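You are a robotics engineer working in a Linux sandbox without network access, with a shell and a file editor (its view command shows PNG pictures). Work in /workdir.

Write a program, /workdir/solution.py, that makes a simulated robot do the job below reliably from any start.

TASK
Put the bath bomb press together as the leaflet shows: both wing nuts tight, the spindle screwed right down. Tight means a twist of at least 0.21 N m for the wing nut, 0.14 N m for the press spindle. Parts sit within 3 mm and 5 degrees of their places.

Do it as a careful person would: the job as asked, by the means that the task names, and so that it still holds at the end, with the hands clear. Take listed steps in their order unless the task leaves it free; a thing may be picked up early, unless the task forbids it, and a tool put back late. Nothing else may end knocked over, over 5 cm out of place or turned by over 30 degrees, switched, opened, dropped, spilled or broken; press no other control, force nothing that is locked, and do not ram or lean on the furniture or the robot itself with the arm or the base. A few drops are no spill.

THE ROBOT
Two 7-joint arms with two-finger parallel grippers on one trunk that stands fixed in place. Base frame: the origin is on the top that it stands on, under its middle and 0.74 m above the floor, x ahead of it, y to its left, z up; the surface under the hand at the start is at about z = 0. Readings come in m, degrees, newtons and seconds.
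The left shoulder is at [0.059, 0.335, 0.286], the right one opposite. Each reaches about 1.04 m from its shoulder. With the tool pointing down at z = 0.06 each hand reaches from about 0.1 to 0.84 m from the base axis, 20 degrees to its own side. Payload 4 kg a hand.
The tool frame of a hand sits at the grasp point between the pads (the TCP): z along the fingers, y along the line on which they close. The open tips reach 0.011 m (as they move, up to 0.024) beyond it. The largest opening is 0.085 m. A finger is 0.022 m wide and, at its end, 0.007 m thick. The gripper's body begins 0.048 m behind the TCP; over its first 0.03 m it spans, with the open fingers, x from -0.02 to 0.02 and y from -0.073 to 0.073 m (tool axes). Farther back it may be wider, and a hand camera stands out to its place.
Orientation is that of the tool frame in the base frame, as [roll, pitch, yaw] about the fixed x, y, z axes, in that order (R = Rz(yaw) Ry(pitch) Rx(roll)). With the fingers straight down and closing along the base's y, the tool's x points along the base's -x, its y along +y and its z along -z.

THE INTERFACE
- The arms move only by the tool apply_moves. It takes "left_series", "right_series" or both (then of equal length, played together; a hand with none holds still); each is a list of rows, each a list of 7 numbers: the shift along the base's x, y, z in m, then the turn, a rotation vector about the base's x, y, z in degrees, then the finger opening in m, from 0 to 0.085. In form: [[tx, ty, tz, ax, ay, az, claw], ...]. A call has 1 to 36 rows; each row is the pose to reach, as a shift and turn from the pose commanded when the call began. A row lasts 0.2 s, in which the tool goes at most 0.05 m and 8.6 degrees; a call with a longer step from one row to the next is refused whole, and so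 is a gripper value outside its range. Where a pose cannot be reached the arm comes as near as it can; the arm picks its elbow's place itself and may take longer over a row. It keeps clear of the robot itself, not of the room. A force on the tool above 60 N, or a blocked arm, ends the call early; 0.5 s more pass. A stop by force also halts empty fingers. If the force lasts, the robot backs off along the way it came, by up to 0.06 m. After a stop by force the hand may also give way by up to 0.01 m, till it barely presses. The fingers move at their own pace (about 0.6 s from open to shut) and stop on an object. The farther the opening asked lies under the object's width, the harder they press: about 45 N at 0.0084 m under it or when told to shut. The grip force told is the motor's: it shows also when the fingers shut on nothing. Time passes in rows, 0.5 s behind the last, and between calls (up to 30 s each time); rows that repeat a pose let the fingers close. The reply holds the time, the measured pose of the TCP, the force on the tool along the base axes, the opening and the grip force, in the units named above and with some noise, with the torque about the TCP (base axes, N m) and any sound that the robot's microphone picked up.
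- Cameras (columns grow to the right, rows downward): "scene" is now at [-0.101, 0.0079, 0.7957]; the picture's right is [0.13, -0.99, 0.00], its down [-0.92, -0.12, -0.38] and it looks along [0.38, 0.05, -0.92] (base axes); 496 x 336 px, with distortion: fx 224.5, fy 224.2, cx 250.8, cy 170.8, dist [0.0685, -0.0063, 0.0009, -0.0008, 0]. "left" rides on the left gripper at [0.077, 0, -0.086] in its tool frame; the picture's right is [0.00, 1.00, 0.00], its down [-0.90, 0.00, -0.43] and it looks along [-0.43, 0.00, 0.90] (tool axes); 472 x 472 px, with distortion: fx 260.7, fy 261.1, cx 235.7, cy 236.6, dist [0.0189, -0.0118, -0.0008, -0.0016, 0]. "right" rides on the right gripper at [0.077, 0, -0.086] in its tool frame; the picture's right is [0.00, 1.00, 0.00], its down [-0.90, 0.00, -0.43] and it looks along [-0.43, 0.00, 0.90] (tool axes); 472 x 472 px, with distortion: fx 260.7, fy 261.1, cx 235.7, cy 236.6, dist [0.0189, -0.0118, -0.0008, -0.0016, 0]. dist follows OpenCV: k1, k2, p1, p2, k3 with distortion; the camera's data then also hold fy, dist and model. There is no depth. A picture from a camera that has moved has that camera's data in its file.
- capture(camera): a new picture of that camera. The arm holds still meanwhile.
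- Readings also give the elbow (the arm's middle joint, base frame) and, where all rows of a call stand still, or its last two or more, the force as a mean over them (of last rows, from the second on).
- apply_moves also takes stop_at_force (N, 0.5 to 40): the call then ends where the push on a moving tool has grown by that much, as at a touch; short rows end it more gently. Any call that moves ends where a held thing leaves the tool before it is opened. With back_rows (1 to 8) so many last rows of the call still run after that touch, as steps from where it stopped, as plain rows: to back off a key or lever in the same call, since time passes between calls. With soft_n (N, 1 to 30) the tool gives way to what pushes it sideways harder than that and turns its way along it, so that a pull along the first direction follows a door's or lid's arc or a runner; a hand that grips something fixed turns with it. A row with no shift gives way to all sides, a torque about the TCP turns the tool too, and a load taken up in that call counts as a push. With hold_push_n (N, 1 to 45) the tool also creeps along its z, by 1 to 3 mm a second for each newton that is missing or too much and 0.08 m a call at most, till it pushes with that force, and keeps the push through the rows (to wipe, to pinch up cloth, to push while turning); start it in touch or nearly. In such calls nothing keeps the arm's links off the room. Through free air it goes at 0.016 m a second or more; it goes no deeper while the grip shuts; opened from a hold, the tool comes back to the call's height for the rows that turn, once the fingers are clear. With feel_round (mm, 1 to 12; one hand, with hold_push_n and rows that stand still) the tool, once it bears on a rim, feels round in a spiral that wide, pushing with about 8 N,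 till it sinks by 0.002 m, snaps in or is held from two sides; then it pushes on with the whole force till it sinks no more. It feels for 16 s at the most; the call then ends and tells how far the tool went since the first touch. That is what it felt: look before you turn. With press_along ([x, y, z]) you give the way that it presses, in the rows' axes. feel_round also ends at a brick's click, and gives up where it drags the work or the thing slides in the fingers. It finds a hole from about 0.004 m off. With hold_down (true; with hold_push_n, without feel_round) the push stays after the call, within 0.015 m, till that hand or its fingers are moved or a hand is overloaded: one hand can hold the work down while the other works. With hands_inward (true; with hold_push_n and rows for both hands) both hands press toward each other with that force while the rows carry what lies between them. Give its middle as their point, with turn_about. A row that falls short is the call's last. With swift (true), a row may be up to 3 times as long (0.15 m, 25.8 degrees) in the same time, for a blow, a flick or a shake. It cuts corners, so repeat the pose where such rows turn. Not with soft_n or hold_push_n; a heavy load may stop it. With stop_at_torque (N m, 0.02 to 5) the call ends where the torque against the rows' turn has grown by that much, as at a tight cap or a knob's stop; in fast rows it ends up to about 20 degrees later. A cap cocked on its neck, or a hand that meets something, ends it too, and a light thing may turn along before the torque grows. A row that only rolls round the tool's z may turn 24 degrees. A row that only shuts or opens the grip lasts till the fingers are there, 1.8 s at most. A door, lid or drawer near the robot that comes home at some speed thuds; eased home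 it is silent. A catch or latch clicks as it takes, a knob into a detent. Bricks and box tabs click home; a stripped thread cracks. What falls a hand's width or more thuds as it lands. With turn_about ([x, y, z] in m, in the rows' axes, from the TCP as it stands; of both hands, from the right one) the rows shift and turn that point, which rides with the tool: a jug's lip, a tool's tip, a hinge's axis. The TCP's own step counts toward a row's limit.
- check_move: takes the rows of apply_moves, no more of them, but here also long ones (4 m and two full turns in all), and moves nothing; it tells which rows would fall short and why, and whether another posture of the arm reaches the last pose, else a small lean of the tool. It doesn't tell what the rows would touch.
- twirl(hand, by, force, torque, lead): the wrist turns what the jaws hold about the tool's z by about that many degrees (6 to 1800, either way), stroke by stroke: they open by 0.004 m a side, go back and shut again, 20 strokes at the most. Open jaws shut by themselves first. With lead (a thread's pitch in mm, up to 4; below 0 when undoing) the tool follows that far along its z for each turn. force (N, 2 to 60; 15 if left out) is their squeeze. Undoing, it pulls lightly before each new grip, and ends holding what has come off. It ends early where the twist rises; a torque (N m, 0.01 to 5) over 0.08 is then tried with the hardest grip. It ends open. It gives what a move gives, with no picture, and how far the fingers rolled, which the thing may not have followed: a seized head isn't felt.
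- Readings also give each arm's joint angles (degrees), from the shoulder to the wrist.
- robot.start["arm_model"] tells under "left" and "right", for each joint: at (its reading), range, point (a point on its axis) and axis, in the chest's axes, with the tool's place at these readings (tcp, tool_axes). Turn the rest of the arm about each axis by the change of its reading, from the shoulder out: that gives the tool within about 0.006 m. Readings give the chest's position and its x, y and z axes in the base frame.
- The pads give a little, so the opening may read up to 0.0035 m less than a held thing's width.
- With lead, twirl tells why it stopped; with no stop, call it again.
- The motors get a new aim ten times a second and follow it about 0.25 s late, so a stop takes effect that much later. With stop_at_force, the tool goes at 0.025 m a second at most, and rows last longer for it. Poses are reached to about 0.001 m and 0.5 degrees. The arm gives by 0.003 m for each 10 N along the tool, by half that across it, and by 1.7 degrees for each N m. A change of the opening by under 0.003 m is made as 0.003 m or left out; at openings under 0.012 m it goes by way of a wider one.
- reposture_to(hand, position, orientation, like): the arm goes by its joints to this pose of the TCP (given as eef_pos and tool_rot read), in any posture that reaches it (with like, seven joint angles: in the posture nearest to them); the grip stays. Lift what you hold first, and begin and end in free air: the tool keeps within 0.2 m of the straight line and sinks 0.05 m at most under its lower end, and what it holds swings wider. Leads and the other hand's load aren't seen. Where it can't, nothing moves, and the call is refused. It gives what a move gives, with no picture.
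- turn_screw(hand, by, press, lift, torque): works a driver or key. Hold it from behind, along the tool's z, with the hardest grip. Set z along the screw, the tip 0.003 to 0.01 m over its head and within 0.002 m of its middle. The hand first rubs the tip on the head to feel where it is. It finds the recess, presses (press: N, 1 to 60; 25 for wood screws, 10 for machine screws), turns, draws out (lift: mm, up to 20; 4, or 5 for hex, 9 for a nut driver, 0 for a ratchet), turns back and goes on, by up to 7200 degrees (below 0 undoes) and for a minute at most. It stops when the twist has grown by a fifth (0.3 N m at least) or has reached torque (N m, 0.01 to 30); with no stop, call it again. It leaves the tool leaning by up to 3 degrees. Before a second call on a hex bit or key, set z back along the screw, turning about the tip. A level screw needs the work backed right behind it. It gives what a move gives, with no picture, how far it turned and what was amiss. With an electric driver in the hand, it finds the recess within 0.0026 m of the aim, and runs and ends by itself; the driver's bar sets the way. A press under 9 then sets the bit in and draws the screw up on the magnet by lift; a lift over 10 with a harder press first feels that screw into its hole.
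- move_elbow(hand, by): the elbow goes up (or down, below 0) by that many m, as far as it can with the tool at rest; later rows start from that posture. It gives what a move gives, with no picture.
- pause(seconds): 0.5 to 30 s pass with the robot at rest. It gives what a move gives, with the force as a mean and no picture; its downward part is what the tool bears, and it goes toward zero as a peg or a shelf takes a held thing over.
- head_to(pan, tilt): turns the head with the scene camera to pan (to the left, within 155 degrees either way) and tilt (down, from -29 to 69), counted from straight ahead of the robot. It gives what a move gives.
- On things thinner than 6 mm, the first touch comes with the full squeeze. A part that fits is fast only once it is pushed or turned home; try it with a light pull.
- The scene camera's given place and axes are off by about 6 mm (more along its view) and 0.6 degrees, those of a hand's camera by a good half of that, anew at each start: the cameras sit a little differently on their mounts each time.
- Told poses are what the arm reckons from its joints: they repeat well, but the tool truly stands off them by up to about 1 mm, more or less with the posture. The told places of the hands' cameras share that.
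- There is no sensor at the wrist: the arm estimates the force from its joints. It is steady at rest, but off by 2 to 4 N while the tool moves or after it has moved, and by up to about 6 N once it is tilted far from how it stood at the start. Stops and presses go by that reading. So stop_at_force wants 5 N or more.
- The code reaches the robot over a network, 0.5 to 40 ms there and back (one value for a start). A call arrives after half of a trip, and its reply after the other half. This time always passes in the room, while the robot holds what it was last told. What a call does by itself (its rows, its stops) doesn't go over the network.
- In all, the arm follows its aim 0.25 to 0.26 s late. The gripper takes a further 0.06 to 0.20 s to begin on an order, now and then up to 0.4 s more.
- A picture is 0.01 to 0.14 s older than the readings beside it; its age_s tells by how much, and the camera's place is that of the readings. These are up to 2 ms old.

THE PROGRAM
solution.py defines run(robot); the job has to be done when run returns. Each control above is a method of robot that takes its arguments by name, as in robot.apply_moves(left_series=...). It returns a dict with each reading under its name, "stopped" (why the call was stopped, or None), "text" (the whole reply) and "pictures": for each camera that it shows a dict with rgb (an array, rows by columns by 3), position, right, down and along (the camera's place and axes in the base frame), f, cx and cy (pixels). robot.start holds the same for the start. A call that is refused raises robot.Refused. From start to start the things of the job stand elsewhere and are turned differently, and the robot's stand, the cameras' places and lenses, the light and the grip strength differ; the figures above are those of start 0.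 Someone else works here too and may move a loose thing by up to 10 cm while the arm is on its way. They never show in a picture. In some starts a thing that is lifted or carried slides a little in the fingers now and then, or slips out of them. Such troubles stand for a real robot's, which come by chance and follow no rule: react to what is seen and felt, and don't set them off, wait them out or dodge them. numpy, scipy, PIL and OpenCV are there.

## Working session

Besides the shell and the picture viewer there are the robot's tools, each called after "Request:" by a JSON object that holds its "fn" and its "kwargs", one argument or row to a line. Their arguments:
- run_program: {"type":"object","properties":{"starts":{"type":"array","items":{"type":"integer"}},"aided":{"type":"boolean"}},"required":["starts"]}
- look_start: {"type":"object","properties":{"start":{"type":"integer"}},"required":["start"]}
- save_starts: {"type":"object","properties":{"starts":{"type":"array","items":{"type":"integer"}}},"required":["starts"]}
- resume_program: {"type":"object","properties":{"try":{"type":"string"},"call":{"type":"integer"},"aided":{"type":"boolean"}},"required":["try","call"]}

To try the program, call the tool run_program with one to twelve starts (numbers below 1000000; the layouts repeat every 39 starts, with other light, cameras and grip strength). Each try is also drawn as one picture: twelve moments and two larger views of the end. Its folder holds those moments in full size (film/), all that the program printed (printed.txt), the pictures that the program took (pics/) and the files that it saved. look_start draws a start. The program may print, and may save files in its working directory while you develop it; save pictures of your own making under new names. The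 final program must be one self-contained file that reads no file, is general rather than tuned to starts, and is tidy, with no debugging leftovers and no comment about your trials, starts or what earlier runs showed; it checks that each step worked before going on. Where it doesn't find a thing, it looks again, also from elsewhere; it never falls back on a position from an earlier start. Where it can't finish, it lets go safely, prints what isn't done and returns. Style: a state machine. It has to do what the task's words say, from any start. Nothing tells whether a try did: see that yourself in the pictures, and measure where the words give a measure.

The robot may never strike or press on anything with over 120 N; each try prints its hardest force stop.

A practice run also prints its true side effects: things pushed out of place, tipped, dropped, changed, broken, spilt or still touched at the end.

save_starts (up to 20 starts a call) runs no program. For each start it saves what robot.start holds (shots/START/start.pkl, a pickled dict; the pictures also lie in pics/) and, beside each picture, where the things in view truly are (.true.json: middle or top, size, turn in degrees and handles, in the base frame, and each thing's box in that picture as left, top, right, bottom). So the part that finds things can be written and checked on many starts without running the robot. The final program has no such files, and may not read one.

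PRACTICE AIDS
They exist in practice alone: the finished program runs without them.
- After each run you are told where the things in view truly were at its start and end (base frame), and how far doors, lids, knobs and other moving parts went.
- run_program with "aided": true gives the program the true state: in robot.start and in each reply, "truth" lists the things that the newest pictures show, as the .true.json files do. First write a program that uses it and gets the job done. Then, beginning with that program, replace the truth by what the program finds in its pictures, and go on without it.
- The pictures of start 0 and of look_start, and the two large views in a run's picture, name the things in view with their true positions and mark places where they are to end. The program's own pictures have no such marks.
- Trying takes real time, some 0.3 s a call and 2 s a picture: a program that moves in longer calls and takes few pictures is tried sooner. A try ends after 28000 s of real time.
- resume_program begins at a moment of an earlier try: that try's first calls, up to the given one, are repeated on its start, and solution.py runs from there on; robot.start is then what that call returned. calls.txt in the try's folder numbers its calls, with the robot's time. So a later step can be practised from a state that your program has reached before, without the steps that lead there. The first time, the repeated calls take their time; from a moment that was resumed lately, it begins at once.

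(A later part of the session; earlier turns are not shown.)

```bash
cd /workdir && cat src/30_vision.py src/32_mount.py src/34_search.py
```

```text
# ---------------------------------------------------------------- pictures and model fitting

def ramp(value, low, high):
    return np.clip((value - low) / (high - low), 0, 1)


def sample(image, pixels):
    """The image's values at the pixels, between pixel centres too."""
    flat = pixels.reshape(-1, 2).astype(np.float32)
    count = len(flat)
    flat = np.resize(flat, (count // 1024 + 1, 1024, 2))
    values = cv2.remap(image, flat, None, cv2.INTER_LINEAR, borderMode=cv2.BORDER_REPLICATE)
    return values.reshape(-1, *image.shape[2:])[:count].reshape(*pixels.shape[:-1], *image.shape[2:])


def told_camera(picture):
    return pose(1000 * np.array(picture["position"]),
                np.array([picture["right"], picture["down"], picture["along"]]).T)


def white_of(picture):
    """The colour of the bare table, which fills most of the picture's middle."""
    height, width = picture["rgb"].shape[:2]
    pixels = picture["rgb"][height // 6:height * 5 // 6, width // 6:width * 5 // 6]
    pixels = pixels.reshape(-1, 3).astype(float) + 1
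    pixels = pixels[pixels.sum(1) > np.median(pixels.sum(1))]
    tints = pixels / pixels.sum(1, keepdims=True)
    plain = np.abs(tints - np.median(tints, 0)).sum(1)
    return np.median(pixels[plain <= np.median(plain)], 0)


def hue_map(rgb, name):
    red, green, blue = cv2.split(cv2.GaussianBlur(rgb, (0, 0), 0.6))
    light = (red + green + blue) / 3
    warm = (red - blue) / (red + blue + 0.06)
    golden = (green - blue) / (green + blue + 0.05)
    grey = ramp(np.abs(warm), 0.24, 0.12)
    if name == "teal":
        return ramp((green + blue - 2 * red) / (green + blue + 2 * red + 0.12), 0.08, 0.2)
    if name == "yellow":
        return ramp(golden, 0.28, 0.4) * ramp(warm, 0.2, 0.3)
    if name == "brass":
        around = cv2.medianBlur((255 * np.clip(golden, 0.1, 0.24)).astype(np.uint8), 41) / np.float32(255)
        return ramp(golden - around, 0.04, 0.14) * ramp(warm, 0.15, 0.25)
    if name == "wood":
        return ramp(warm, 0.10, 0.18) * ramp(golden, 0.42, 0.32)
    if name == "dark":
        return grey * ramp(light, 0.52, 0.38)
    if name == "wire":
        speckle = np.sqrt(np.abs(cv2.cornerMinEigenVal(rgb.mean(-1), 7))) / (light + 0.2)
        return ramp(np.abs(warm), 0.3, 0.18) * ramp(speckle, 0.008, 0.025)
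    return grey * ramp(light, 0.15, 0.3)


class View:
    """A white-balanced picture with its camera's pose and the solids that block it."""

    def __init__(self, picture, camera, white, blinds=()):
        self.camera, self.eye, self.blinds = camera, camera[:3, 3], list(blinds)
        self.focal = np.array([picture["f"], picture.get("fy", picture["f"])])
        self.centre = np.array([picture["cx"], picture["cy"]])
        self.lens = np.array(picture.get("dist", np.zeros(5)), float)
        self.hues = {}
        self.size = np.array(picture["rgb"].shape[1::-1])
        self.rgb = cv2.GaussianBlur((picture["rgb"] / white).astype(np.float32), (0, 0), 0.6)

    def moved(self, motion):
        """The same view in another frame."""
        other = copy.copy(self)
        other.camera = motion @ self.camera
        other.eye, other.blinds = other.camera[:3, 3], [solid.at(motion) for solid in self.blinds]
        return other

    def project(self, points):
        local = (points - self.eye) @ self.camera[:3, :3]
        depth = np.maximum(local[..., 2], 1.0)
        u, v = (np.clip(local[..., k] / depth, -1.6, 1.6) for k in (0, 1))
        k1, k2, p1, p2 = self.lens[:4]
        square = u * u + v * v
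        gain = 1 + square * (k1 + k2 * square)
        return np.stack([u * gain + 2 * p1 * u * v + p2 * (square + 2 * u * u),
                         v * gain + 2 * p2 * u * v + p1 * (square + 2 * v * v)], -1) * self.focal + self.centre

    def within(self, pixels, border=3):
        return ((pixels > border) & (pixels < self.size - 1 - border)).all(-1)

    def unblocked(self):
        """A mask of the pixels that the blinds leave free."""
        mask = np.ones(self.size[::-1], np.uint8)
        for solid in self.blinds:
            cv2.fillConvexPoly(mask, cv2.convexHull(self.project(solid.skin(15)).astype(np.int32)), 0)
        return cv2.erode(mask, np.ones((7, 7)))

    def free(self, pixels):
        return self.within(pixels) & (sample(self.unblocked, pixels) > 0)

    def across(self, points, tangents):
        """The pixels of edge points and the picture's directions across the edges there."""
        pixels = self.project(points)
        along = unit(self.project(points + 0.2 * tangents) - pixels)
        return pixels, np.stack([along[..., 1], -along[..., 0]], -1)

    def hue(self, name):
        """How much each pixel looks like a kind of surface, from 0 to 1."""
        if name not in self.hues:
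            self.hues[name] = hue_map(self.rgb, name)
        return self.hues[name]

    def edge_near(self, pixels, normals, reach, hue):
        """For each pixel the offset along its normal to the likeliest edge, and that edge's clarity."""
        offsets = np.arange(-reach - 2, reach + 2.01, 0.5)
        lines = pixels[:, None] + normals[:, None] * offsets[:, None]
        side = normals[:, None, ::-1] * [1, -1]
        profile = sum(sample(self.rgb, lines + k * side) for k in (-1, 0, 1)) / 3
        slope = np.linalg.norm(profile[:, 3:-1] - profile[:, 1:-3], axis=-1)
        clarity = slope[:, 2:-2] / (profile[:, 4:-4].mean(-1) + 0.25)
        merit = np.sqrt(clarity) * np.exp(-0.5 * (offsets[4:-4] / reach) ** 2)
        if hue in ("teal", "yellow", "brass", "dark"):
            member = sample(self.hue(hue), lines)
            merit *= 0.4 + np.abs(member[:, 8:] - member[:, :-8])
        merit *= (slope[:, 2:-2] >= slope[:, 1:-3]) & (slope[:, 2:-2] > slope[:, 3:-1])
        rows, best = np.arange(len(pixels)), merit.argmax(1)
        a, b, c = (slope[rows, best + k] for k in (1, 2, 3))
        offset = offsets[best + 4] + np.clip(0.25 * (a - c) / np.minimum(a - 2 * b + c, -1e-6), -0.5, 0.5)
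        return offset, np.where(merit[rows, best] > 0, ramp(clarity[rows, best], 0.04, 0.14), 0)


# An edge sample is a row of seven: point, tangent and a radius. With a radius, the point
# lies on a cylinder's axis and stands for its outline on one side, as a camera sees it.

def stroke(corners, spacing=4.0):
    rows = []
    for a, b in itertools.pairwise(np.asarray(corners, float)):
        count = max(1, round(np.linalg.norm(b - a) / spacing))
        rows += [[*(a + (b - a) * (k + 0.5) / count), *unit(b - a), 0] for k in range(count)]
    return np.array(rows)


def rim(radius, z, x=0.0, y=0.0, spacing=3.0):
    points = circle(radius, z, max(14, round(6.3 * radius / spacing)))
    return np.c_[points + [x, y, 0], np.cross(Z, points) / radius, np.zeros(len(points))]


def flanks(radius, low, high, x=0.0, y=0.0, spacing=3.0):
    axis = stroke([(x, y, low), (x, y, high)], spacing)[:, :6]
    return np.concatenate([np.c_[axis, np.full(len(axis), side * radius)] for side in (-1, 1)])


def oblong(half_x, half_y, z, x=0.0, y=0.0, spacing=5.0):
    signs = [(-1, -1), (1, -1), (1, 1), (-1, 1), (-1, -1)]
    return stroke([(x + a * half_x, y + b * half_y, z) for a, b in signs], spacing)


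class Shape:
    """A thing's solids, the edges that show in a picture, its colour and points that have it."""

    def __init__(self, solids, edges, hue=None, marks=()):
        self.solids, self.edges = solids, np.concatenate(edges)
        self.hue, self.marks = hue, np.array(marks, float)

    def at(self, p):
        return [solid.at(p) for solid in self.solids]

    def skin(self):
        return np.concatenate([solid.skin(5) for solid in self.solids])

    def middle(self):
        return (self.skin.min(0) + self.skin.max(0)) / 2

    def plan(self, p, most=60):
        """Points and tangents of the level edges that show from above."""
        points, tangents = carry(p, self.edges[:, :3]), self.edges[:, 3:6] @ p[:3, :3].T
        points += self.edges[:, 6:] * unit(np.cross(tangents, Z))
        seen = np.abs(tangents[:, 2]) < 0.6
        for solid in self.at(p):
            seen[seen] = solid.distance(points[seen] + 3 * Z) > 0.3
        keep = np.unique(np.linspace(0, seen.sum() - 1, most).astype(int))
        return points[seen][keep], tangents[seen][keep]

    def colour_match(self, p, views, others=()):
        """How well the views show the shape's hue at its marks."""
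        marks, values = carry(p, self.marks), [np.zeros(1)]
        for view in views:
            seen = view.free(view.project(marks))
            for solid in others:
                seen[seen] = ~solid.hides(marks[seen], view.eye)
            values.append(sample(view.hue(self.hue), view.project(marks))[seen])
        return float(np.concatenate(values).mean())

    def outline(self, p, view, others=()):
        """Points and tangents of the edges that the view shows of the shape at pose p."""
        points, tangents = carry(p, self.edges[:, :3]), self.edges[:, 3:6] @ p[:3, :3].T
        radius = self.edges[:, 6:]
        toward = view.eye - points
        toward -= tangents * (toward * tangents).sum(1, keepdims=True)
        lean = np.abs(radius) / np.maximum(np.linalg.norm(toward, axis=1, keepdims=True), 1e-6)
        points = points + np.abs(radius) * np.minimum(lean, 1) * unit(toward)
        points += radius * np.sqrt(np.maximum(1 - lean ** 2, 0)) * np.cross(tangents, unit(toward))
        seen = (lean[:, 0] < 0.7) & view.within(view.project(points))
        seen &= np.linalg.norm(np.cross(tangents, unit(view.eye - points)), axis=1) > 0.2
        for solids, slack in ((self.at(p), 0.35), (view.blinds, -1.0), (others, 0.35)):
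            for solid in solids:
                seen[seen] = ~solid.hides(points[seen], view.eye, slack)
        return points[seen], tangents[seen]


class Fit(typing.NamedTuple):
    pose: np.ndarray
    support: float
    count: int


def pixel_rates(view, points, normals, centre):
    """How the points' pixels move along the normals with a shift and a turn about the centre."""
    pixels = view.project(points)
    shift = np.stack([((view.project(points + 0.1 * axis) - pixels) * normals).sum(1) / 0.1
                      for axis in (X, Y, Z)], 1)
    return np.c_[shift, np.radians(np.cross(points - centre, shift))]


def fit(shape, start, views, spread, reaches=(6, 4, 2.5, 1.5, 1.5), others=(), axes=None, prior=None):
    """Draws a shape's edges onto the pictures' edges.

    spread tells how far the pose may stray from the prior: three shifts and three turns,
    along the given axes. The fit's support is the share of the edges that were found.
    """
    prior = start if prior is None else prior
    frame = np.kron(np.eye(2), np.eye(3) if axes is None else axes)
    stiffness = frame @ np.diag(1 / np.square(spread)) @ frame.T
    p, support, count = start, 0.0, 0
    for reach in reaches:
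        rates, offsets, clarity = [], [], []
        for view in views:
            points, tangents = shape.outline(p, view, others)
            if len(points):
                pixels, normals = view.across(points, tangents)
                offset, clear = view.edge_near(pixels, normals, reach, shape.hue)
                rates.append(pixel_rates(view, points, normals, p[:3, 3]))
                offsets.append(offset)
                clarity.append(clear)
        if not rates:
            return Fit(p, 0.0, 0)
        rates, offsets, clarity = map(np.concatenate, (rates, offsets, clarity))
        strayed = np.r_[p[:3, 3] - prior[:3, 3], turn_of(p[:3, :3] @ prior[:3, :3].T)]
        change = np.zeros(6)
        for scale in (reach, reach / 2, reach / 3, reach / 3):
            weights = clarity / (1 + ((offsets - rates @ change) / scale) ** 2) / scale ** 2 / 4
            change = np.linalg.solve(rates.T @ (weights[:, None] * rates) + stiffness,
                                     rates.T @ (weights * offsets) - stiffness @ strayed)
        p = pose(p[:3, 3] + change[:3], turn(change[3:]) @ p[:3, :3])
        support = float(np.mean(clarity * np.exp(-0.5 * ((offsets - rates @ change) / 0.6) ** 2)))
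        count = len(offsets)
    return Fit(p, support, count)
# ---------------------------------------------------------------- a hand camera's true place

# Stretches of one open finger's outline in the tool frame, with the finger on their right.
FINGER_OUTLINE = np.array([
    [(-3.41, 42.6, 10.26), (7.31, 42.6, 10.26)], [(-10.44, 42.6, -23.65), (-10.41, 42.6, 4.85)],
    [(10.41, 44.14, 8.19), (10.38, 50.19, 8.32)], [(10.56, 8.99, -49.12), (10.45, 15.78, -49.08)],
    [(10.62, 2.08, -50.72), (10.56, 8.14, -49.06)], [(8.24, 16.18, -50.47), (8.42, 18.74, -51.61)],
    [(8.29, 19.15, -51.75), (8.55, 21, -53.16)], [(8.67, 21.35, -53.6), (8.46, 22.72, -54.81)],
    [(7.57, 55.85, -10.9), (7.61, 55.9, -18.91)], [(11.65, 52.4, -28.02), (12.93, 53.59, -30.61)],
    [(12.89, 55.33, -33.15), (11.33, 57.32, -35.43)]])


def true_mount(pictures, told):
    """The camera's pose in the tool frame, from the open fingers' outline in its pictures."""
    shares = (np.arange(8)[:, None, None] + 0.5) / 8
    points = (FINGER_OUTLINE[:, 0] * (1 - shares) + FINGER_OUTLINE[:, 1] * shares).reshape(-1, 3)
    tangents = np.tile(unit(FINGER_OUTLINE[:, 1] - FINGER_OUTLINE[:, 0]), (8, 1))
    points, tangents = np.r_[points, points * [1, -1, 1]], np.r_[tangents, tangents * [-1, 1, -1]]
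    view = View(pictures[0], told, np.ones(3))
    light = np.mean([cv2.GaussianBlur(p["rgb"].mean(2).astype(np.float32), (0, 0), 0.6) for p in pictures], 0)

    normals = view.across(points, tangents)[1]
    shifts = np.stack(np.meshgrid(*np.linspace(-1, 1, 25) * [[10], [9], [14]]), -1).reshape(-1, 3)
    pixels = view.project(points[::2] + shifts[:, None])
    smooth = cv2.GaussianBlur(np.log(light + 10), (0, 0), 1.5)
    steps = sample(smooth, pixels + 2.5 * normals[::2]) - sample(smooth, pixels - 2.5 * normals[::2])
    hand = pose(shifts[np.clip(steps, -0.5, 0.5).sum(1).argmax()])

    for reach in (5, 3, 2, 2, 2):
        moved = carry(hand, points)
        pixels, normals = view.across(moved, tangents @ hand[:3, :3].T)
        offsets = np.arange(-reach - 1, reach + 1.01, 0.25)
        lines = pixels[:, None] + normals[:, None] * offsets[:, None]
        profile = sum(sample(light, lines + k * normals[:, None, ::-1] * [1, -1]) for k in (-1, 0, 1)) / 3
        slope = profile[:, 8:] - profile[:, :-8]
        rows, best = np.arange(len(points)), np.clip(slope.argmax(1), 2, slope.shape[1] - 3)
        a, b, c = (slope[rows, best + k] for k in (-2, 0, 2))
        found = offsets[best + 4] + np.clip(0.25 * (a - c) / np.minimum(a - 2 * b + c, -1e-6), -0.5, 0.5)
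        clear = (b > 8) & view.within(pixels) & (np.abs(found) < reach - 0.5)
        rates, change = pixel_rates(view, moved, normals, view.eye), np.zeros(6)
        stiffness = np.diag([0.01, 0.01, 0.01, 8, 8, 8])
        for scale in (reach / 2, reach / 4, reach / 6, reach / 6):
            weights = clear / (scale ** 2 + (found - rates @ change) ** 2)
            change = np.linalg.solve(rates.T @ (weights[:, None] * rates) + stiffness, rates.T @ (weights * found)
                                     - stiffness @ np.r_[0, 0, 0, turn_of(hand[:3, :3])])
        hand = pose(view.eye + change[:3], turn(change[3:])) @ pose(-view.eye) @ hand
    return inverse(hand) @ told, float(np.mean(clear & (np.abs(found - rates @ change) < 0.6)))
# ---------------------------------------------------------------- searching the table

class Search:
    """What several views show on level planes over a stretch of the table.

    A thing's edges and colour agree between the views only on the planes where they truly lie.
    """

    CELL, LEVEL, BORDER = 2.0, 4.0, 20

    def __init__(self, views, low, high, screens):
        self.views, self.screens = views, screens
        self.corner = np.array(low, float) - self.CELL * self.BORDER
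        coarse = np.ceil(((np.array(high) - low) / self.CELL + 2 * self.BORDER) / 4).astype(int)
        self.shape = tuple(4 * coarse)
        steps = [self.corner[k] + self.CELL * (4 * np.arange(coarse[k]) + 1.5) for k in (0, 1)]
        self.lattice = np.stack(np.meshgrid(*steps, [0.0], indexing="ij"), -1)[:, :, 0]
        self.planes = {}

    def plane(self, level, hue):
        """A hue on one plane; for no hue the edges, as a vector at twice their normal's angle."""
        if (level, hue) not in self.planes:
            total, weights = 0.0, 0.4
            points = self.lattice + Z * level * self.LEVEL
            for view in self.views:
                pixels = view.project(points)
                weight = view.free(pixels) * ramp(unit(view.eye - points)[..., 2], 0.55, 0.85)
                for solid in self.screens:
                    weight[weight > 0] *= ~solid.hides(points[weight > 0], view.eye)
                pixels, weight = (cv2.resize(a.astype(np.float32), self.shape[::-1]) for a in (pixels, weight))
                image = cv2.remap(view.hue(hue) if hue else view.rgb, pixels, None, cv2.INTER_LINEAR)
                total = total + weight * (image if hue else self.edge_field(image))
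                weights = weights + weight
            self.planes[level, hue] = np.round(127 * total / weights).astype(np.int8)
        return self.planes[level, hue]

    @staticmethod
    def edge_field(image):
        def mean(a):
            return cv2.transform(a, np.full((1, 3), 1 / 3))

        dx, dy = cv2.Sobel(image, -1, 0, 1, scale=0.25), cv2.Sobel(image, -1, 1, 0, scale=0.25)
        xx, yy, xy = mean(dx * dx), mean(dy * dy), mean(dx * dy)
        strength = xx + yy + (0.09 * (mean(image) + 0.25)) ** 2
        return np.stack([cv2.GaussianBlur(a / strength, (0, 0), 0.8) for a in (xx - yy, 2 * xy)])

    def gather(self, cells, points, hue):
        """The planes' values under the points, set off from each cell."""
        offsets = np.round(points[:, :2] / self.CELL).astype(int) @ [self.shape[1], 1]
        for offset, height in zip(offsets, points[:, 2]):
            plane = self.plane(round(height / self.LEVEL), hue)
            yield plane.reshape(*plane.shape[:-2], -1).take(cells + offset, axis=-1, mode="clip")

    def likely_cells(self, shape, p):
        """Every other cell round which the shape's hue shows, and some edge."""
        marks = carry(p, shape.marks)
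        level = round(marks[:, 2].mean() / self.LEVEL)
        spread = max(2.0, np.abs(marks[:, :2]).mean() / self.CELL)
        coloured = cv2.GaussianBlur(self.plane(level, shape.hue).astype(np.float32), (0, 0), spread)
        busy = cv2.GaussianBlur(np.hypot(*self.plane(level, None).astype(np.float32)), (0, 0), spread)
        likely = np.zeros(self.shape, bool)
        inner = (slice(self.BORDER, -self.BORDER, 2),) * 2
        likely[inner] = ((coloured > 6) & (busy > 4))[inner]
        return np.flatnonzero(likely)

    def guesses(self, shape, rests, count, taken):
        """The likeliest poses of a shape that rests in one of the ways, outside the taken solids."""
        centre = shape.marks.mean(0)
        rests = [shifted(p, -carry(p, centre) * [1, 1, 0]) for p in rests]
        cells = functools.reduce(np.union1d, (self.likely_cells(shape, p) for p in (rests[0], rests[-1])))
        places = self.corner + self.CELL * np.stack(np.unravel_index(cells, self.shape), 1)
        for solid in taken:
            vacant = solid.distance(np.c_[places, np.full(len(cells), carry(rests[0], centre)[2])]) > 3
            cells, places = cells[vacant], places[vacant]
        best, which = np.zeros(len(cells)), np.zeros(len(cells), int)
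        for index, p in enumerate(rests):
            points, tangents = shape.plan(p)
            double = 2 * np.arctan2(tangents[:, 1], tangents[:, 0])
            wanted = -np.stack([np.cos(double), np.sin(double)], 1).astype(np.float32)
            edges = sum(w @ values for w, values in zip(wanted, self.gather(cells, points, None)))
            colour = sum(v.astype(np.float32) for v in self.gather(cells, carry(p, shape.marks), shape.hue))
            score = np.maximum(edges / len(points) + 10, 0) * colour / len(shape.marks)
            which[score > best] = index
            best = np.maximum(best, score)
        found = []
        while len(found) < count and best.any():
            top = best.argmax()
            found.append(shifted(rests[which[top]], [*places[top], 0]))
            best[np.linalg.norm(places - places[top], axis=1) < 18] = 0
        return found
```

```bash
cd /workdir && cat src/60_scene.py src/70_plans.py
```

```text
# ---------------------------------------------------------------- what stands where

TABLE = box((-1000, 2000), (-1500, 1500), (-100, 0))
TRUNK = [cylinder(48, 0, 110), cylinder(35, 110, 900), cylinder(52, 0, 340, 59, 335), cylinder(52, 0, 340, 59, -335)]
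WORKSPACE = ((80, -520), (620, 660))
FLAT = (6, 6, 1.5, 0.3, 0.3, 4)
LOOSE = (5, 5, 4, 8, 8, 10)


class Thing:
    def __init__(self, name, shape):
        self.name, self.shape, self.pose = name, shape, None

    @property
    def solids(self):
        return [] if self.pose is None else self.shape.at(self.pose)

    @property
    def middle(self):
        return carry(self.pose, self.shape.middle)


class Part(Thing):
    def __init__(self, name):
        super().__init__(name, KINDS[name].shape)
        self.kind, self.in_press = KINDS[name], False

    def squared(self, p):
        """Of the poses that look like p, the most upright; a round part's y comes to lie level."""
        if self.kind.flips and p[2, 2] < 0:
            p = p @ about(self.shape.middle, X * 180)
        if self.kind.period == 0 and tilt_of(p) > 0.1:
            p = p @ spun(Z * math.degrees(math.atan2(p[2, 1], p[2, 0])))
        return p


class Scene:
    def __init__(self):
        self.base, self.leaflet = Thing("base", BASE), Thing("leaflet", LEAFLET)
        self.bar_board, self.die_board = Thing("bar board", BAR_BOARD), Thing("die board", DIE_BOARD)
        self.parts = [Part(name) for name, _ in STEPS]

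    def solids(self, without=None):
        things = [self.base, self.leaflet, self.bar_board, self.die_board, *self.parts]
        return [TABLE, *TRUNK, *(s for thing in things if thing is not without for s in thing.solids)]

    def screens(self, thing, reach=260.0):
        """The solids near a thing that may hide it."""
        return [s for s in self.solids(thing)[1:] if s.distance(thing.middle) < reach]

    def put_base(self, p):
        """Sets the base's pose; what sits in the press goes with it."""
        for part in self.parts:
            if part.in_press:
                part.pose = p @ inverse(self.base.pose) @ part.pose
        self.base.pose = p

    def judge(self, thing, start, views, spread, reaches=(4, 3, 2, 1.5)):
        """Fits a thing; gives how well the views bear it out, and its pose."""
        others = [s for s in self.solids(thing)[1:] if s.distance(carry(start, thing.shape.middle)) < 200]
        found = fit(thing.shape, start, views, spread, reaches, others)
        return found.support * thing.shape.colour_match(found.pose, views, others), found.pose

    def best(self, thing, search, poses, spread, taken):
        judged = [self.judge(thing, guess, search.views, spread)
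                  for guess in search.guesses(thing.shape, poses, 4, taken)]
        return max(judged, key=lambda j: j[0], default=(0.0, None))

    def find_base(self, search):
        merit, p = self.best(self.base, search, rests(BASE, [(0, 0)], [0], 180), FLAT, self.leaflet.solids)
        if merit > 0.2:
            if self.base.pose is not None and p[:3, 0] @ self.base.pose[:3, 0] < 0:
                p = p @ spun(Z * 180)
            self.put_base(p)
        return merit > 0.2

    def find_part(self, part, search):
        kind = part.kind
        taken = [*TRUNK, *self.leaflet.solids]
        for other in self.parts:
            if other is not part and other.pose is not None:
                taken += [Solid(s.frame, s.half, s.is_round) for s in other.solids]
        merit, p = self.best(part, search, rests(kind.shape, kind.usual, kind.floors, kind.period), LOOSE, taken)
        if merit < 0.18 and kind.fallen:
            fallen = self.best(part, search, rests(kind.shape, kind.fallen, kind.floors, kind.period), LOOSE, taken)
            merit, p = max((merit, p), fallen, key=lambda j: j[0])
        part.pose = part.squared(p) if merit > 0.13 else None
        return part.pose is not None

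    def read(self, views):
        """Finds everything that is not in the press yet, the surest things first."""
        if self.leaflet.pose is None:
            search = Search(views, (380, -300), (680, 420), TRUNK)
            facing = [spun(Z * yaw) for yaw in range(-120, -59, 2)]
            merit, p = self.best(self.leaflet, search, facing, FLAT, [])
            self.leaflet.pose = p if merit > 0.1 else None
        search = Search(views, *WORKSPACE, TRUNK + self.leaflet.solids)
        self.find_base(search)
        loose = [part for part in self.parts if not part.in_press]
        for part in loose:
            part.pose = None
        order = ("cross bar", "platen", "sleeve", "spindle", "riser ring", "upper die", "lower die", "spring", "wing nut")
        for part in sorted(loose, key=lambda part: order.index(part.name)):
            self.find_part(part, search)
        self.bar_board.pose = self.die_board.pose = None
        for board, period in ((self.bar_board, 360), (self.die_board, 180)):
            merit, p = self.best(board, search, rests(board.shape, [(0, 0)], [0], period), FLAT, self.bar_board.solids)
            board.pose = p if merit > 0.15 else None
        if self.die_board.pose is not None:
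            springs = [part.pose[:3, 3] for part in loose if part.name == "spring" and part.pose is not None]
            self.die_board.pose = min(
                (self.die_board.pose, self.die_board.pose @ spun(Z * 180)),
                key=lambda p: sum(clearance(foot[None], DIE_BOARD.at(p)[1:]) for foot in springs) - p[0, 1])
# ---------------------------------------------------------------- planning grasps

LEAST_GAP = 5.0
STANDOFF = 75.0
HOVER = 7.0


class Site(typing.NamedTuple):
    """Where a part is to be set down."""
    pose: np.ndarray
    depth: float = 0.0  # how far it slides down into its place
    period: float = 0.0  # the turn after which it fits again, 0 if any turn will do
    in_press: bool = False
    stroke: float = 0.0  # how far the hand must be able to turn it clockwise there


class Plan(typing.NamedTuple):
    cost: float
    arm: Arm
    grip: Grip
    tool: np.ndarray
    opening: float
    site: Site


def backed(tool, distance):
    return tool @ pose(-Z * distance)


def lean_of(tool):
    return 180 - tilt_of(tool)


def near(solids, point, reach=420.0):
    return [solid for solid in solids if solid.distance(point) < reach]


def crowding(arm, tools, opening, solids):
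    """A cost for how tight it is for the hand and the joints at the poses, the last the deepest."""
    slack = arm.slack(tools, solids)
    if slack < 0 or hand_gap(tools[-1], opening, solids, LEAST_GAP) < LEAST_GAP - 1e-6:
        return math.inf
    gap = 18.0
    for tool in (shifted(tools[-1], 10 * Z), *tools[:-1]):
        gap = hand_gap(tool, opening, solids, gap)
    return math.inf if gap < LEAST_GAP else ((18 - gap) / 6) ** 2 + (max(0.0, 25 - slack) / 14) ** 2


def berth(arm, held, width, site, solids, nearest_to=None):
    """The cheapest way to turn a held part at a site: its cost and the part's pose."""
    best = (math.inf, None)
    for spin in np.arange(0, 360, site.period or 15):
        place = shifted(site.pose, 0)
        place[:3, :3] = (turn(Z * spin) if not site.period else site.pose[:3, :3] @ turn(Z * spin)
                         @ site.pose[:3, :3].T) @ site.pose[:3, :3]
        tool = place @ inverse(held)
        cost = (lean_of(tool) / 40) ** 2
        if nearest_to is not None:
            cost += apart(tool, nearest_to)[1] / 300
        if cost >= best[0]:
            continue
        tools = [shifted(tool, Z * (site.depth + 45)), shifted(tool, Z * site.depth / 2), backed(tool, 30), tool]
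        if site.stroke:
            tools[:3] = [tools[0], *(about(place[:3, 3], -Z * by) @ tool for by in np.linspace(site.stroke, 30, 6))]
            tools[:-1] = tools[:1] + tools[-2:0:-1]
        cost += crowding(arm, tools, width + 10, solids)
        best = min(best, (cost, place), key=lambda b: b[0])
    return best


def pick_poses(part, p, grip, pitch, overlap):
    """Tool poses that take a part at pose p from above or from a slant."""
    for yaw in grip.yaws:
        tool = p @ grip.tool(yaw, pitch, overlap)
        if abs(tool[2, 1]) > (0.4 if part.kind.period or tilt_of(p) < 45 else 0.1):
            continue
        if 45 < tilt_of(p) < 135:
            level = swing_onto(tool[:3, 1], unit(tool[:3, 1] * [1, 1, 0]))
            tool = about(carry(p, Z * grip.height), turn_of(level)) @ tool
        if lean_of(tool) < 62:
            yield tool


def plan_grasp(arms, part, sites, solids):
    """The cheapest grasp of a part that also lets it be set down at one of the sites; or None."""
    poses = [part.pose]
    if part.kind.flips and tilt_of(part.pose) > 60:
        poses.append(part.pose @ about(part.shape.middle, X * 180))
    options = []
    for arm, p, (rank, grip), pitch in itertools.product(arms, poses, enumerate(part.kind.grips), range(-170, 181, 10)):
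        reach = np.linalg.norm(part.middle[:2] - arm.chain.shoulder[:2])
        for shallow, overlap in enumerate(grip.overlaps):
            tools = list(pick_poses(part, p, grip, pitch, overlap))
            for site in sites if tools else ():
                lean = lean_of(site.pose @ grip.tool(grip.yaws[0] if tilt_of(site.pose) < 45 else 0, pitch, overlap))
                if lean < (1 if site.stroke else 91):
                    least = rank + 1.5 * shallow + max(0.0, reach - 400) / 80 + (min(map(lean_of, tools)) / 30) ** 2
                    options.append((least + (lean / 40) ** 2, least, arm, p, grip, pitch, overlap, tools, site))
    best, picks, around = None, {}, near(solids, part.middle)
    for bound, least, arm, p, grip, pitch, overlap, tools, site in sorted(options, key=lambda o: o[0]):
        if best and bound >= best.cost:
            break
        if hand_gap(grip.tool(grip.yaws[0], pitch, overlap), grip.width + 8, part.shape.solids, LEAST_GAP) < 4.9:
            continue
        key = (arm.side, id(p), grip, pitch, overlap)
        if key not in picks:
            picks[key] = best_pick(arm, part, grip, tools, around)
        cost, tool, opening = picks[key]
        if cost < math.inf and not (best and bound + cost >= best.cost):
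            held = inverse(grip.tool(0 if tilt_of(site.pose) > 45 else grip.yaws[0], pitch, overlap))
            cost += least + berth(arm, held, grip.width, site, near(solids, site.pose[:3, 3]))[0]
            if cost < (best.cost if best else math.inf):
                best = Plan(cost, arm, grip, tool, opening, site)
    return best


def best_pick(arm, part, grip, tools, solids):
    """Of tool poses round a part, the one with the most room: its cost, itself and the opening."""
    best, least_lean = (math.inf, None, None), min(map(lean_of, tools))
    for extra, room in ((0.0, 16), (1.5, 9)):
        for tool in tools:
            cost = extra + (lean_of(tool) ** 2 - least_lean ** 2) / 900 + apart(tool, arm.pose)[1] / 400
            if cost < best[0]:
                way = [shifted(tool, 110 * Z), backed(tool, STANDOFF), backed(tool, 40), tool]
                cost += crowding(arm, way, grip.width + room, solids)
                if cost < best[0] and hand_gap(tool, grip.width, solids, LEAST_GAP) > LEAST_GAP - 1e-6:
                    best = (cost, tool, grip.width + room)
    return best


def vantage(arm, tool, point, opening, solids, load=None):
    """A pose from which the camera sees a point from another side than it does from the given one."""
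    for lift, swing in itertools.product((0, 40, 90, 150), (65, -65, 40, -40, 100, -100)):
        p = shifted(about(point, Z * swing) @ tool, Z * lift)
        eye = carry(p, arm.mount[:3, 3])
        sight = np.linspace(eye, point + 45 * unit(eye - point), 12)
        if (arm.slack([p, tool], solids) >= 0 and hand_gap(p, opening, solids) >= 15
                and clearance(sight, solids) > 4 and (load is None or clearance(carry(p, load), solids) > 10)):
            return p
    return shifted(tool, 70 * Z)


def free_spots(scene, part, count):
    """Places on the bare table near a part with much room round them."""
    grid = np.stack(np.meshgrid(np.arange(200, 520, 20), np.arange(-440, 560, 20), [4.0]), -1).reshape(-1, 3)
    room = np.min([solid.distance(grid) for solid in scene.solids(part)[1:]], 0)
    merit = np.minimum(room, 80) - np.linalg.norm(grid - part.middle, axis=1) / 8
    merit[room < np.abs(part.shape.skin[:, :2]).max() + 18] = -math.inf
    spots = []
    while len(spots) < count and merit.max() > -math.inf:
        spots.append(grid[merit.argmax()] * [1, 1, 0])
        merit[np.linalg.norm(grid - spots[-1], axis=1) < 70] = -math.inf
    return spots
```

```bash
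cd /workdir && cat src/80_job.py dev/devtools.py dev/tplan.py dev/build.py
```

```text
# ---------------------------------------------------------------- the job, as a state machine

IN_HAND = (2.0, 0.3, 2.0, 0.6, 3.0, 0.6)
IN_PRESS = (1.5, 1.5, 1.5, 1.0, 1.0, 1.0)


class Job:
    """Each state is a method that returns the next state."""

    def __init__(self, robot):
        self.rig, self.scene = Rig(robot), Scene()
        self.step, self.setbacks = 0, 0
        self.part = self.plan = self.held = self.place = None

    def run(self):
        state = self.survey
        while state:
            try:
                state = self.enter(state)
            except Setback as setback:
                state = self.recover(setback)

    def enter(self, state):
        return state()

    def note(self, *words):
        pass

    @property
    def arm(self):
        return self.plan.arm

    def obstacles(self, arm, without=None):
        return self.scene.solids(without) + self.rig.other(arm).solids

    def go(self, arm, goal, then=()):
        """Takes an arm to a pose, once the other one is out of the way."""
        other = self.rig.other(arm)
        if apart(other.pose, other.home)[0] > 20:
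            other.travel(other.home, self.obstacles(other))
        if self.held is None:
            arm.travel(goal, self.obstacles(arm), then)
        else:
            arm.travel(goal, self.obstacles(arm, self.part), then, carry(self.held, self.part.shape.skin))

    def press_site(self):
        name, x = STEPS[self.step]
        kind = KINDS[name]
        if kind.twist:
            return Site(self.scene.base.pose @ pose((x, 0, kind.entry)), 0, 0, True, 180 if name == "wing nut" else 120)
        return Site(self.scene.base.pose @ pose((x, 0, kind.seat)), kind.entry - kind.seat, kind.period, True)

    def guide(self):
        """The thing that the held part is to be lined up with."""
        if not self.plan.site.in_press:
            return self.scene.bar_board if self.plan.site.depth else None
        name = {"sleeve": "lower die", "upper die": "sleeve", "spindle": "cross bar"}.get(self.part.name)
        return next((part for part in self.scene.parts if part.name == name), self.scene.base)

    def make_plan(self, arms):
        """Plans to take the part to the press or, where that cannot be, to stand it up first."""
        part, solids = self.part, self.scene.solids(self.part)
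        plan = plan_grasp(arms, part, [self.press_site()], solids)
        if plan is None and part.name == "spindle" and self.scene.bar_board.pose is not None:
            block = Site(self.scene.bar_board.pose @ pose((*BLOCK, BLOCK_TOP - 32)), 32)
            plan = plan_grasp(arms, part, [block], solids)
        if plan is None:
            plan = plan_grasp(arms, part, [Site(pose(spot)) for spot in free_spots(self.scene, part, 3)], solids)
        return plan

    # -- states

    def survey(self):
        """Looks over the table from above with both hands."""
        skyline = [box((-1000, 2000), (-1500, 1500), (-100, 285)), *TRUNK]
        for arm in sorted(self.rig.arms, key=lambda arm: -arm.outward * arm.pose[1, 3]):
            arm.move(shifted(arm.pose, Z * max(0.0, 330 - arm.pose[2, 3])), 40)
            arm.travel(arm.home, skyline + self.rig.other(arm).solids)
        views = []
        for arm in self.rig.arms:
            snaps = []
            for x, y, yaw in ((330, 430, 50), (360, 270, 0), (330, 110, -50), (300, 70, -140)):
                arm.travel(pose((x, arm.outward * y - 40 * (arm.outward < 0) * -1, 330), pointing_down(arm.outward * yaw)),
                           skyline + self.rig.other(arm).solids)
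                snaps.append(arm.snap())
            arm.travel(arm.home, skyline + self.rig.other(arm).solids)
            arm.calibrate(snaps)
            views += map(arm.view, snaps)
        self.scene.read(views)
        return self.choose

    def choose(self):
        if self.step == len(STEPS):
            return None
        name = STEPS[self.step][0]
        loose = [p for p in self.scene.parts if p.name == name and not p.in_press and p.pose is not None]
        if not loose:
            raise Setback(f"the {name} is not in sight")
        self.part = min(loose, key=lambda part: tilt_of(part.pose))
        return self.locate

    def locate(self):
        """Looks at the part closely from two sides."""
        part = self.part
        self.plan = self.make_plan(self.rig.arms)
        if self.plan is None:
            raise Setback(f"there is no way to take the {part.name}")
        arm, standoff = self.arm, backed(self.plan.tool, STANDOFF)
        arm.opening, views = self.plan.opening, []
        for p in (vantage(arm, standoff, part.middle, arm.opening, self.obstacles(arm, part)), standoff):
            self.go(arm, p)
            views.append(arm.view())
        merit, p = self.scene.judge(part, part.pose, views, LOOSE, (9, 6, 4, 2.5, 1.5, 1.5))
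        self.note("seen", merit, part.pose, p, views)
        if merit < 0.15:
            raise Setback(f"the {part.name} is not where it was")
        part.pose = part.squared(p)
        return self.grasp

    def grasp(self):
        part = self.part
        plan = plan_grasp([self.arm], part, [self.plan.site], self.scene.solids(part))
        if plan is None:
            raise Setback(f"there is no way to take the {part.name}")
        self.plan, arm, tool = plan, plan.arm, plan.tool
        arm.opening = plan.opening
        standoff = backed(tool, STANDOFF)
        if apart(arm.pose, standoff)[0] > 12 or apart(arm.pose, standoff)[1] > 6:
            self.go(arm, standoff, [tool])
        arm.move(backed(tool, 45), 12)
        if arm.play(line(arm.pose, tool, 5.0), stop_at_force=9):
            raise Setback(f"the hand met something on its way to the {part.name}")
        arm.settle(tool)
        self.held = inverse(arm.pose) @ part.pose
        self.held[1, 3] -= carry(self.held, Z * plan.grip.height)[1]
        arm.set_opening(plan.grip.width - 10)
        self.note("gripped", arm.width)
        self.check_grip()
        arm.move(shifted(arm.pose, Z * (36 if part.name in ("spring", "spindle") else 18)), 5)
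        self.check_grip()
        return self.carry

    def check_grip(self):
        if not -5 < self.arm.width - self.plan.grip.width < 2.5:
            raise Setback(f"the {self.part.name} is not in the fingers")

    def carry(self):
        """Brings the part over its site and measures both from two places."""
        arm, part, site = self.arm, self.part, self.plan.site
        solids = self.obstacles(arm, part)
        _, place = berth(arm, self.held, self.plan.grip.width, site, solids, arm.pose)
        if place is None:
            raise Setback(f"there is no way to set the {part.name} down")
        seat = place @ inverse(self.held)
        hover = shifted(seat, Z * (site.depth + HOVER + 5))
        entry = shifted(place, Z * site.depth)[:3, 3]
        load = carry(self.held, part.shape.skin)
        guide, views, tools = self.guide(), [], []
        stops = [hover] if guide is None else [vantage(arm, shifted(hover, 22 * Z), entry, arm.width, solids, load), hover]
        for p in stops:
            self.go(arm, p, [seat] if p is hover else [])
            self.check_grip()
            views.append(arm.view())
            tools.append(arm.pose)
        self.measure_held(views, tools)
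        if guide is not None:
            for view, tool in zip(views, tools):
                view.blinds += part.shape.at(tool @ self.held)
            place = self.measure_site(guide, views, place)
        self.place = place
        return self.insert

    def measure_held(self, views, tools):
        views = [view.moved(inverse(tool)) for view, tool in zip(views, tools)]
        found = fit(self.part.shape, self.held, views, IN_HAND, (5, 3, 2, 1.5, 1.5))
        self.note("held", found.support, self.held, found.pose, views)
        self.held = found.pose

    def measure_site(self, guide, views, place):
        """Moves a place along with the thing that guides the part, as the views show it."""
        scene, before = self.scene, guide.pose
        part, part.pose = self.part, None
        if guide is scene.bar_board:
            found = fit(BLOCK_FACE, guide.pose, views, (3, 3, 1.5, 0.3, 0.3, 1), (8, 5, 3, 2, 1.5))
            self.note("block", found.support, guide.pose, found.pose, views)
            guide.pose = found.pose
            return guide.pose @ inverse(before) @ place
        base = scene.base.pose
        found = fit(BASE, base, views, (3, 3, 1.5, 0.2, 0.2, 1.5), (6, 4, 2.5, 1.5, 1.5), scene.screens(scene.base))
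        self.note("base", found.support, base, found.pose, views)
        scene.put_base(found.pose)
        place = found.pose @ inverse(base) @ place
        if guide is not scene.base:
            found = fit(guide.shape, guide.pose, views, (1, 1, 0.5, 0.3, 0.3, 0.3), (2.5, 1.5, 1.5), scene.screens(guide))
            self.note("guide", found.support, guide.pose, found.pose, views)
            guide.pose = found.pose
            top = carry(guide.pose, Z * guide.shape.skin[:, 2].max())
            place[:2, 3] += (top - carry(place, Z * self.plan.site.depth))[:2]
        return place

    def insert(self):
        """Lowers the part into its place, gently."""
        arm, site = self.arm, self.plan.site
        seat = self.place @ inverse(self.held)
        hover = shifted(seat, self.place[:3, 2] * (site.depth + 3))
        arm.move(hover, 8)
        arm.settle(hover)
        rows = line(hover, shifted(seat, self.place[:3, 2] * max(site.depth - 8, 0)), 1.5)
        stopped = arm.play(rows + line(rows[-1], shifted(seat, -Z * (4 if site.stroke else 1)), 4.0), stop_at_force=7)
        short = (arm.pose @ self.held)[2, 3] - self.place[2, 3]
        self.note("inserted", stopped, short, (arm.pose - seat)[:2, 3], arm.reading("force"))
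        self.check_grip()
        if short > 2.5:
            raise Setback(f"the {self.part.name} did not go home")
        return self.screw if site.stroke else self.release

    def screw(self):
        return None

    def release(self):
        arm, part = self.arm, self.part
        part.pose, part.in_press = part.squared(self.place), self.plan.site.in_press
        arm.set_opening(self.plan.grip.width + 10)
        self.held = None
        arm.move(backed(arm.pose, 35), 8)
        return self.verify if part.in_press else self.locate

    def verify(self):
        """Sees that the part sits in its place."""
        arm, part, scene = self.arm, self.part, self.scene
        solids = self.obstacles(arm)
        above = shifted(arm.pose, 45 * Z)
        views = []
        for p in (above, vantage(arm, above, part.middle, arm.opening, solids)):
            self.go(arm, p)
            views.append(arm.view())
        found = fit(BASE, scene.base.pose, views, (2, 2, 1, 0.2, 0.2, 1), (4, 2.5, 1.5, 1.5), scene.screens(scene.base))
        self.note("base", found.support, scene.base.pose, found.pose, views)
        scene.put_base(found.pose)
        merit, p = scene.judge(part, part.pose, views, IN_PRESS, (5, 3, 2, 1.5, 1.5))
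        self.note("seen", merit, part.pose, p, views)
        part.pose = p
        self.step += 1
        return self.choose

    def recover(self, setback):
        print("Not done:", setback)


def run(robot):
    Job(robot).run()
import pickle, time, os, sys, traceback
np.set_printoptions(precision=2,suppress=True,linewidth=200)
NAMES={'base':'press base','leaflet':'leaflet','bar board':'bar and nut board','die board':'die and spring board','riser ring':'riser ring','lower die':'lower die','sleeve':'mould sleeve','upper die':'upper die','spring':'return spring','platen':'press platen','cross bar':'cross bar','wing nut':'wing nut','spindle':'press spindle'}
class Recorder:
    """dev only: streams every reply to log.pkl"""
    def __init__(s, robot, n=0):
        s.robot=robot; s.Refused=robot.Refused; s.n=n; s.start=robot.start; s.f=open('log.pkl','wb'); s.truth=robot.start.get('truth'); s.pics=[]
        pickle.dump(('start',{},s.start,n),s.f)
    def __getattr__(s,name):
        def f(**kw):
            s.n+=1
            try: r=getattr(s.robot,name)(**kw)
            except s.Refused as e: r=str(e); print('    REFUSED',name,r[:200])
            pickle.dump((name,kw,r,s.n),s.f); s.f.flush()
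            if isinstance(r,str): raise s.Refused(r)
            if name=='capture': s.truth=r.get('truth'); s.pics.append(s.n)
            elif name=='check_move':
                if 'short' in r['text']: print('    CHECK',r['text'][r['text'].find('(row'):][:130])
            elif r.get('stopped') and not VERBOSE_OFF: print('    stop',s.n,str(r['stopped'])[:140])
            if 'sound' in r and r['sound']: print('    SOUND',s.n,r['sound'])
            if name=='reposture_to': print('    DETOUR')
            return r
        return f
VERBOSE_OFF=False
def find(truth,name): return [t for t in truth or [] if t['name']==name]
def devdraw(view,items,size=300,others=()):
    im=np.clip(view.rgb[:,:,::-1]*175,0,255).astype(np.uint8)
    pts=[view.project(sh.outline(p,view,others)[0]) for sh,p in items]
    a=np.concatenate(pts+[view.project(items[0][1][:3,3])[None]]); c=(a.min(0)+a.max(0))/2; crop=int(np.clip((a.max(0)-a.min(0)).max()*1.25,70,472))
    x0,y0=np.clip(c-crop/2,0,view.size-crop).astype(int); S=size/crop
    im=cv2.resize(im[y0:y0+crop,x0:x0+crop],(size,size),interpolation=cv2.INTER_CUBIC)
    for k,q in enumerate(pts):
        for u in q: cv2.circle(im,tuple(np.round(((u-[x0,y0]+.5)*S-.5)*8).astype(int)),6,[(0,0,255),(0,255,0)][k%2],-1,cv2.LINE_AA,3)
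    return im
class DevJob(Job):
    def enter(self,state):
        r=self.rig.robot; name=state.__name__
        print(f"[{r.n} t={self.rig.readings['time_s']:.0f} cpu={time.process_time():.0f}] {self.step} {name} {self.part.name if self.part else ''}",flush=True)
        self.checkpoint(name)
        if getattr(self,'until',None)==(self.step,name): return None
        nxt=state()
        if name=='survey':
            sc=self.scene
            print('   ',[(t.name[:6],None if t.pose is None else (*t.middle.round().astype(int).tolist(),round(tilt_of(t.pose)))) for t in [sc.leaflet,sc.base,sc.bar_board,sc.die_board,*sc.parts]])
        if name=='grasp':
            p=self.plan; print(f'    plan {p.arm.side} cost {p.cost:.1f} w {p.grip.width} lean {lean_of(p.tool):.0f} yaw {lean_and_yaw(p.tool)[1]:.0f} press {p.site.in_press}')
        return nxt
    def checkpoint(self,name):
        r=self.rig.robot; self.rig.robot=None; rd=self.rig.readings; self.rig.readings={k:v for k,v in rd.items() if k!='pictures'}
        class P(pickle.Pickler):
            def persistent_id(s,o):
                if isinstance(o,(Shape,Kind)):
                    for k,v in globals().items():
                        if v is o: return k
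                    for k,v in KINDS.items():
                        if v is o: return 'KINDS[%r]'%k
                if isinstance(o,type) and o.__module__==Job.__module__: return o.__name__
        os.makedirs('cp',exist_ok=True)
        try:
            with open(f'cp/{r.n:04d}_{self.step}_{name}.pkl','wb') as f: P(f).dump((name,self.__dict__))
        finally: self.rig.robot=r; self.rig.readings=rd
    def note(self,what,*w):
        if len(w)==4 and isinstance(w[3],list) and isinstance(w[3][0],View):
            merit,a,b,views=w; sh={'base':BASE,'block':BLOCK_FACE,'guide':what=='guide' and self.guide().shape}.get(what) or self.part.shape
            d=carry(b,sh.middle)-carry(a,sh.middle); o=f'    {what} {merit:.2f} moved {d} turned {turn_of(b[:3,:3]@a[:3,:3].T)}'
            if what=='seen':
                T=find(self.rig.robot.truth,NAMES[self.part.name])
                if T: u=min(T,key=lambda u:np.linalg.norm(carry(b,sh.middle)-1000*np.array(u['centre']))); o+=f' | vs truth {carry(b,sh.middle)-1000*np.array(u["centre"])} tilt {tilt_of(b):.1f}/{u["tilt"]}'
            print(o)
            os.makedirs('fits',exist_ok=True); others=[] if what=='held' else [s for s in self.scene.solids({'base':self.scene.base,'block':self.scene.bar_board,'guide':what=='guide' and self.guide()}.get(what) or self.part)[1:]]
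            cv2.imwrite(f'fits/{self.rig.robot.n:04d}_{what}.jpg',np.hstack([devdraw(v,[(sh,b)],others=others) for v in views]))
        else: print('   ',what,*[round(x,2) if isinstance(x,float) else x for x in w])
def load_checkpoint(path):
    class U(pickle.Unpickler):
        def persistent_load(s,k): return eval(k,globals())
    return U(open(path,'rb')).load()
def dev_job(robot,cls=None,resume=None):
    cls=cls or DevJob
    if not resume: job=cls(Recorder(robot)); return job,job.survey
    name,d=load_checkpoint(resume); job=cls.__new__(cls); job.__dict__.update(d)
    job.rig.robot=Recorder(robot,int(os.path.basename(resume)[:4]))
    if 'left_eef_pos' in robot.start: job.rig.readings=robot.start
    return job,getattr(job,name)
def dev_loop(job,state):
    while state:
        try: state=job.enter(state)
        except Setback as e: print('    SETBACK',e); state=job.recover(e)
def run(robot):
    dev_loop(*dev_job(robot))
# offline: plan every step of every layout from the true poses
exec(open('/workdir/dev/load.py').read())
class Fake:
    Refused=Exception
    def __init__(s,k): s.start=pickle.load(open(f'/workdir/shots/{k}/start.pkl','rb'))
def true_job(k):
    job=Job(Fake(k)); sc=job.scene; th=[]
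    for f in glob.glob(f'/workdir/shots/{k}/pics/*.true.json'):
        for t in json.load(open(f))['things']:
            if not any(t['name']==u['name'] and np.allclose(t['centre'],u['centre'],atol=.003) for u in th): th.append(t)
    for a in job.rig.arms: a.mount=MOUNT0
    for x in [sc.base,sc.leaflet,sc.bar_board,sc.die_board,*sc.parts]:
        T=find(th,NAMES[x.name])
        if not T: continue
        t=T[0]; th.remove(t); R=turn(Z*t['yaw'])@turn(X*t['tilt']*(1 if k%2 else -1))
        p=pose(1000*np.array(t['centre'])-R@x.shape.middle,R)
        low=carry(p,x.shape.skin)[:,2].min(); p[2,3]+=max(0,round(1000*t['foot_top_z'][0]))-low
        x.pose=x.squared(p) if isinstance(x,Part) else p
    return job
if __name__=='__main__':
  for k in map(int,sys.argv[1:]):
    job=true_job(k); o=f'{k}:'; t0=time.time()
    for job.step in range(len(STEPS)):
        try: job.choose()
        except Setback: o+=' ?'; continue
        for rep in range(3):
            p=job.make_plan(job.rig.arms)
            if p is None: o+=f' {job.part.name[:5]}:NONE'; break
            if p.cost>5 or lean_of(p.tool)>20: o+=f' {job.part.name[:5]}:{p.arm.side[0]}{p.cost:.0f}/{lean_of(p.tool):.0f}'+('' if p.site.in_press else '*')
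            job.part.pose=p.site.pose
            if p.site.in_press: break
        kind=job.part.kind; job.part.pose=job.scene.base.pose@pose((STEPS[job.step][1],0,kind.seat)); job.part.in_press=True
    print(o,f'{time.time()-t0:.0f}s',flush=True)
import sys,glob
parts=[open(f).read() for f in sorted(glob.glob('/workdir/src/*.py'))]
src='\n\n'.join(parts)
if len(sys.argv)>1:
    src+='\n\n'+open('/workdir/dev/devtools.py').read()
    for f in sys.argv[1:]:
        src+='\n\n'+(open(f).read() if f.endswith('.py') else f)
open('/workdir/solution.py','w').write(src)
```

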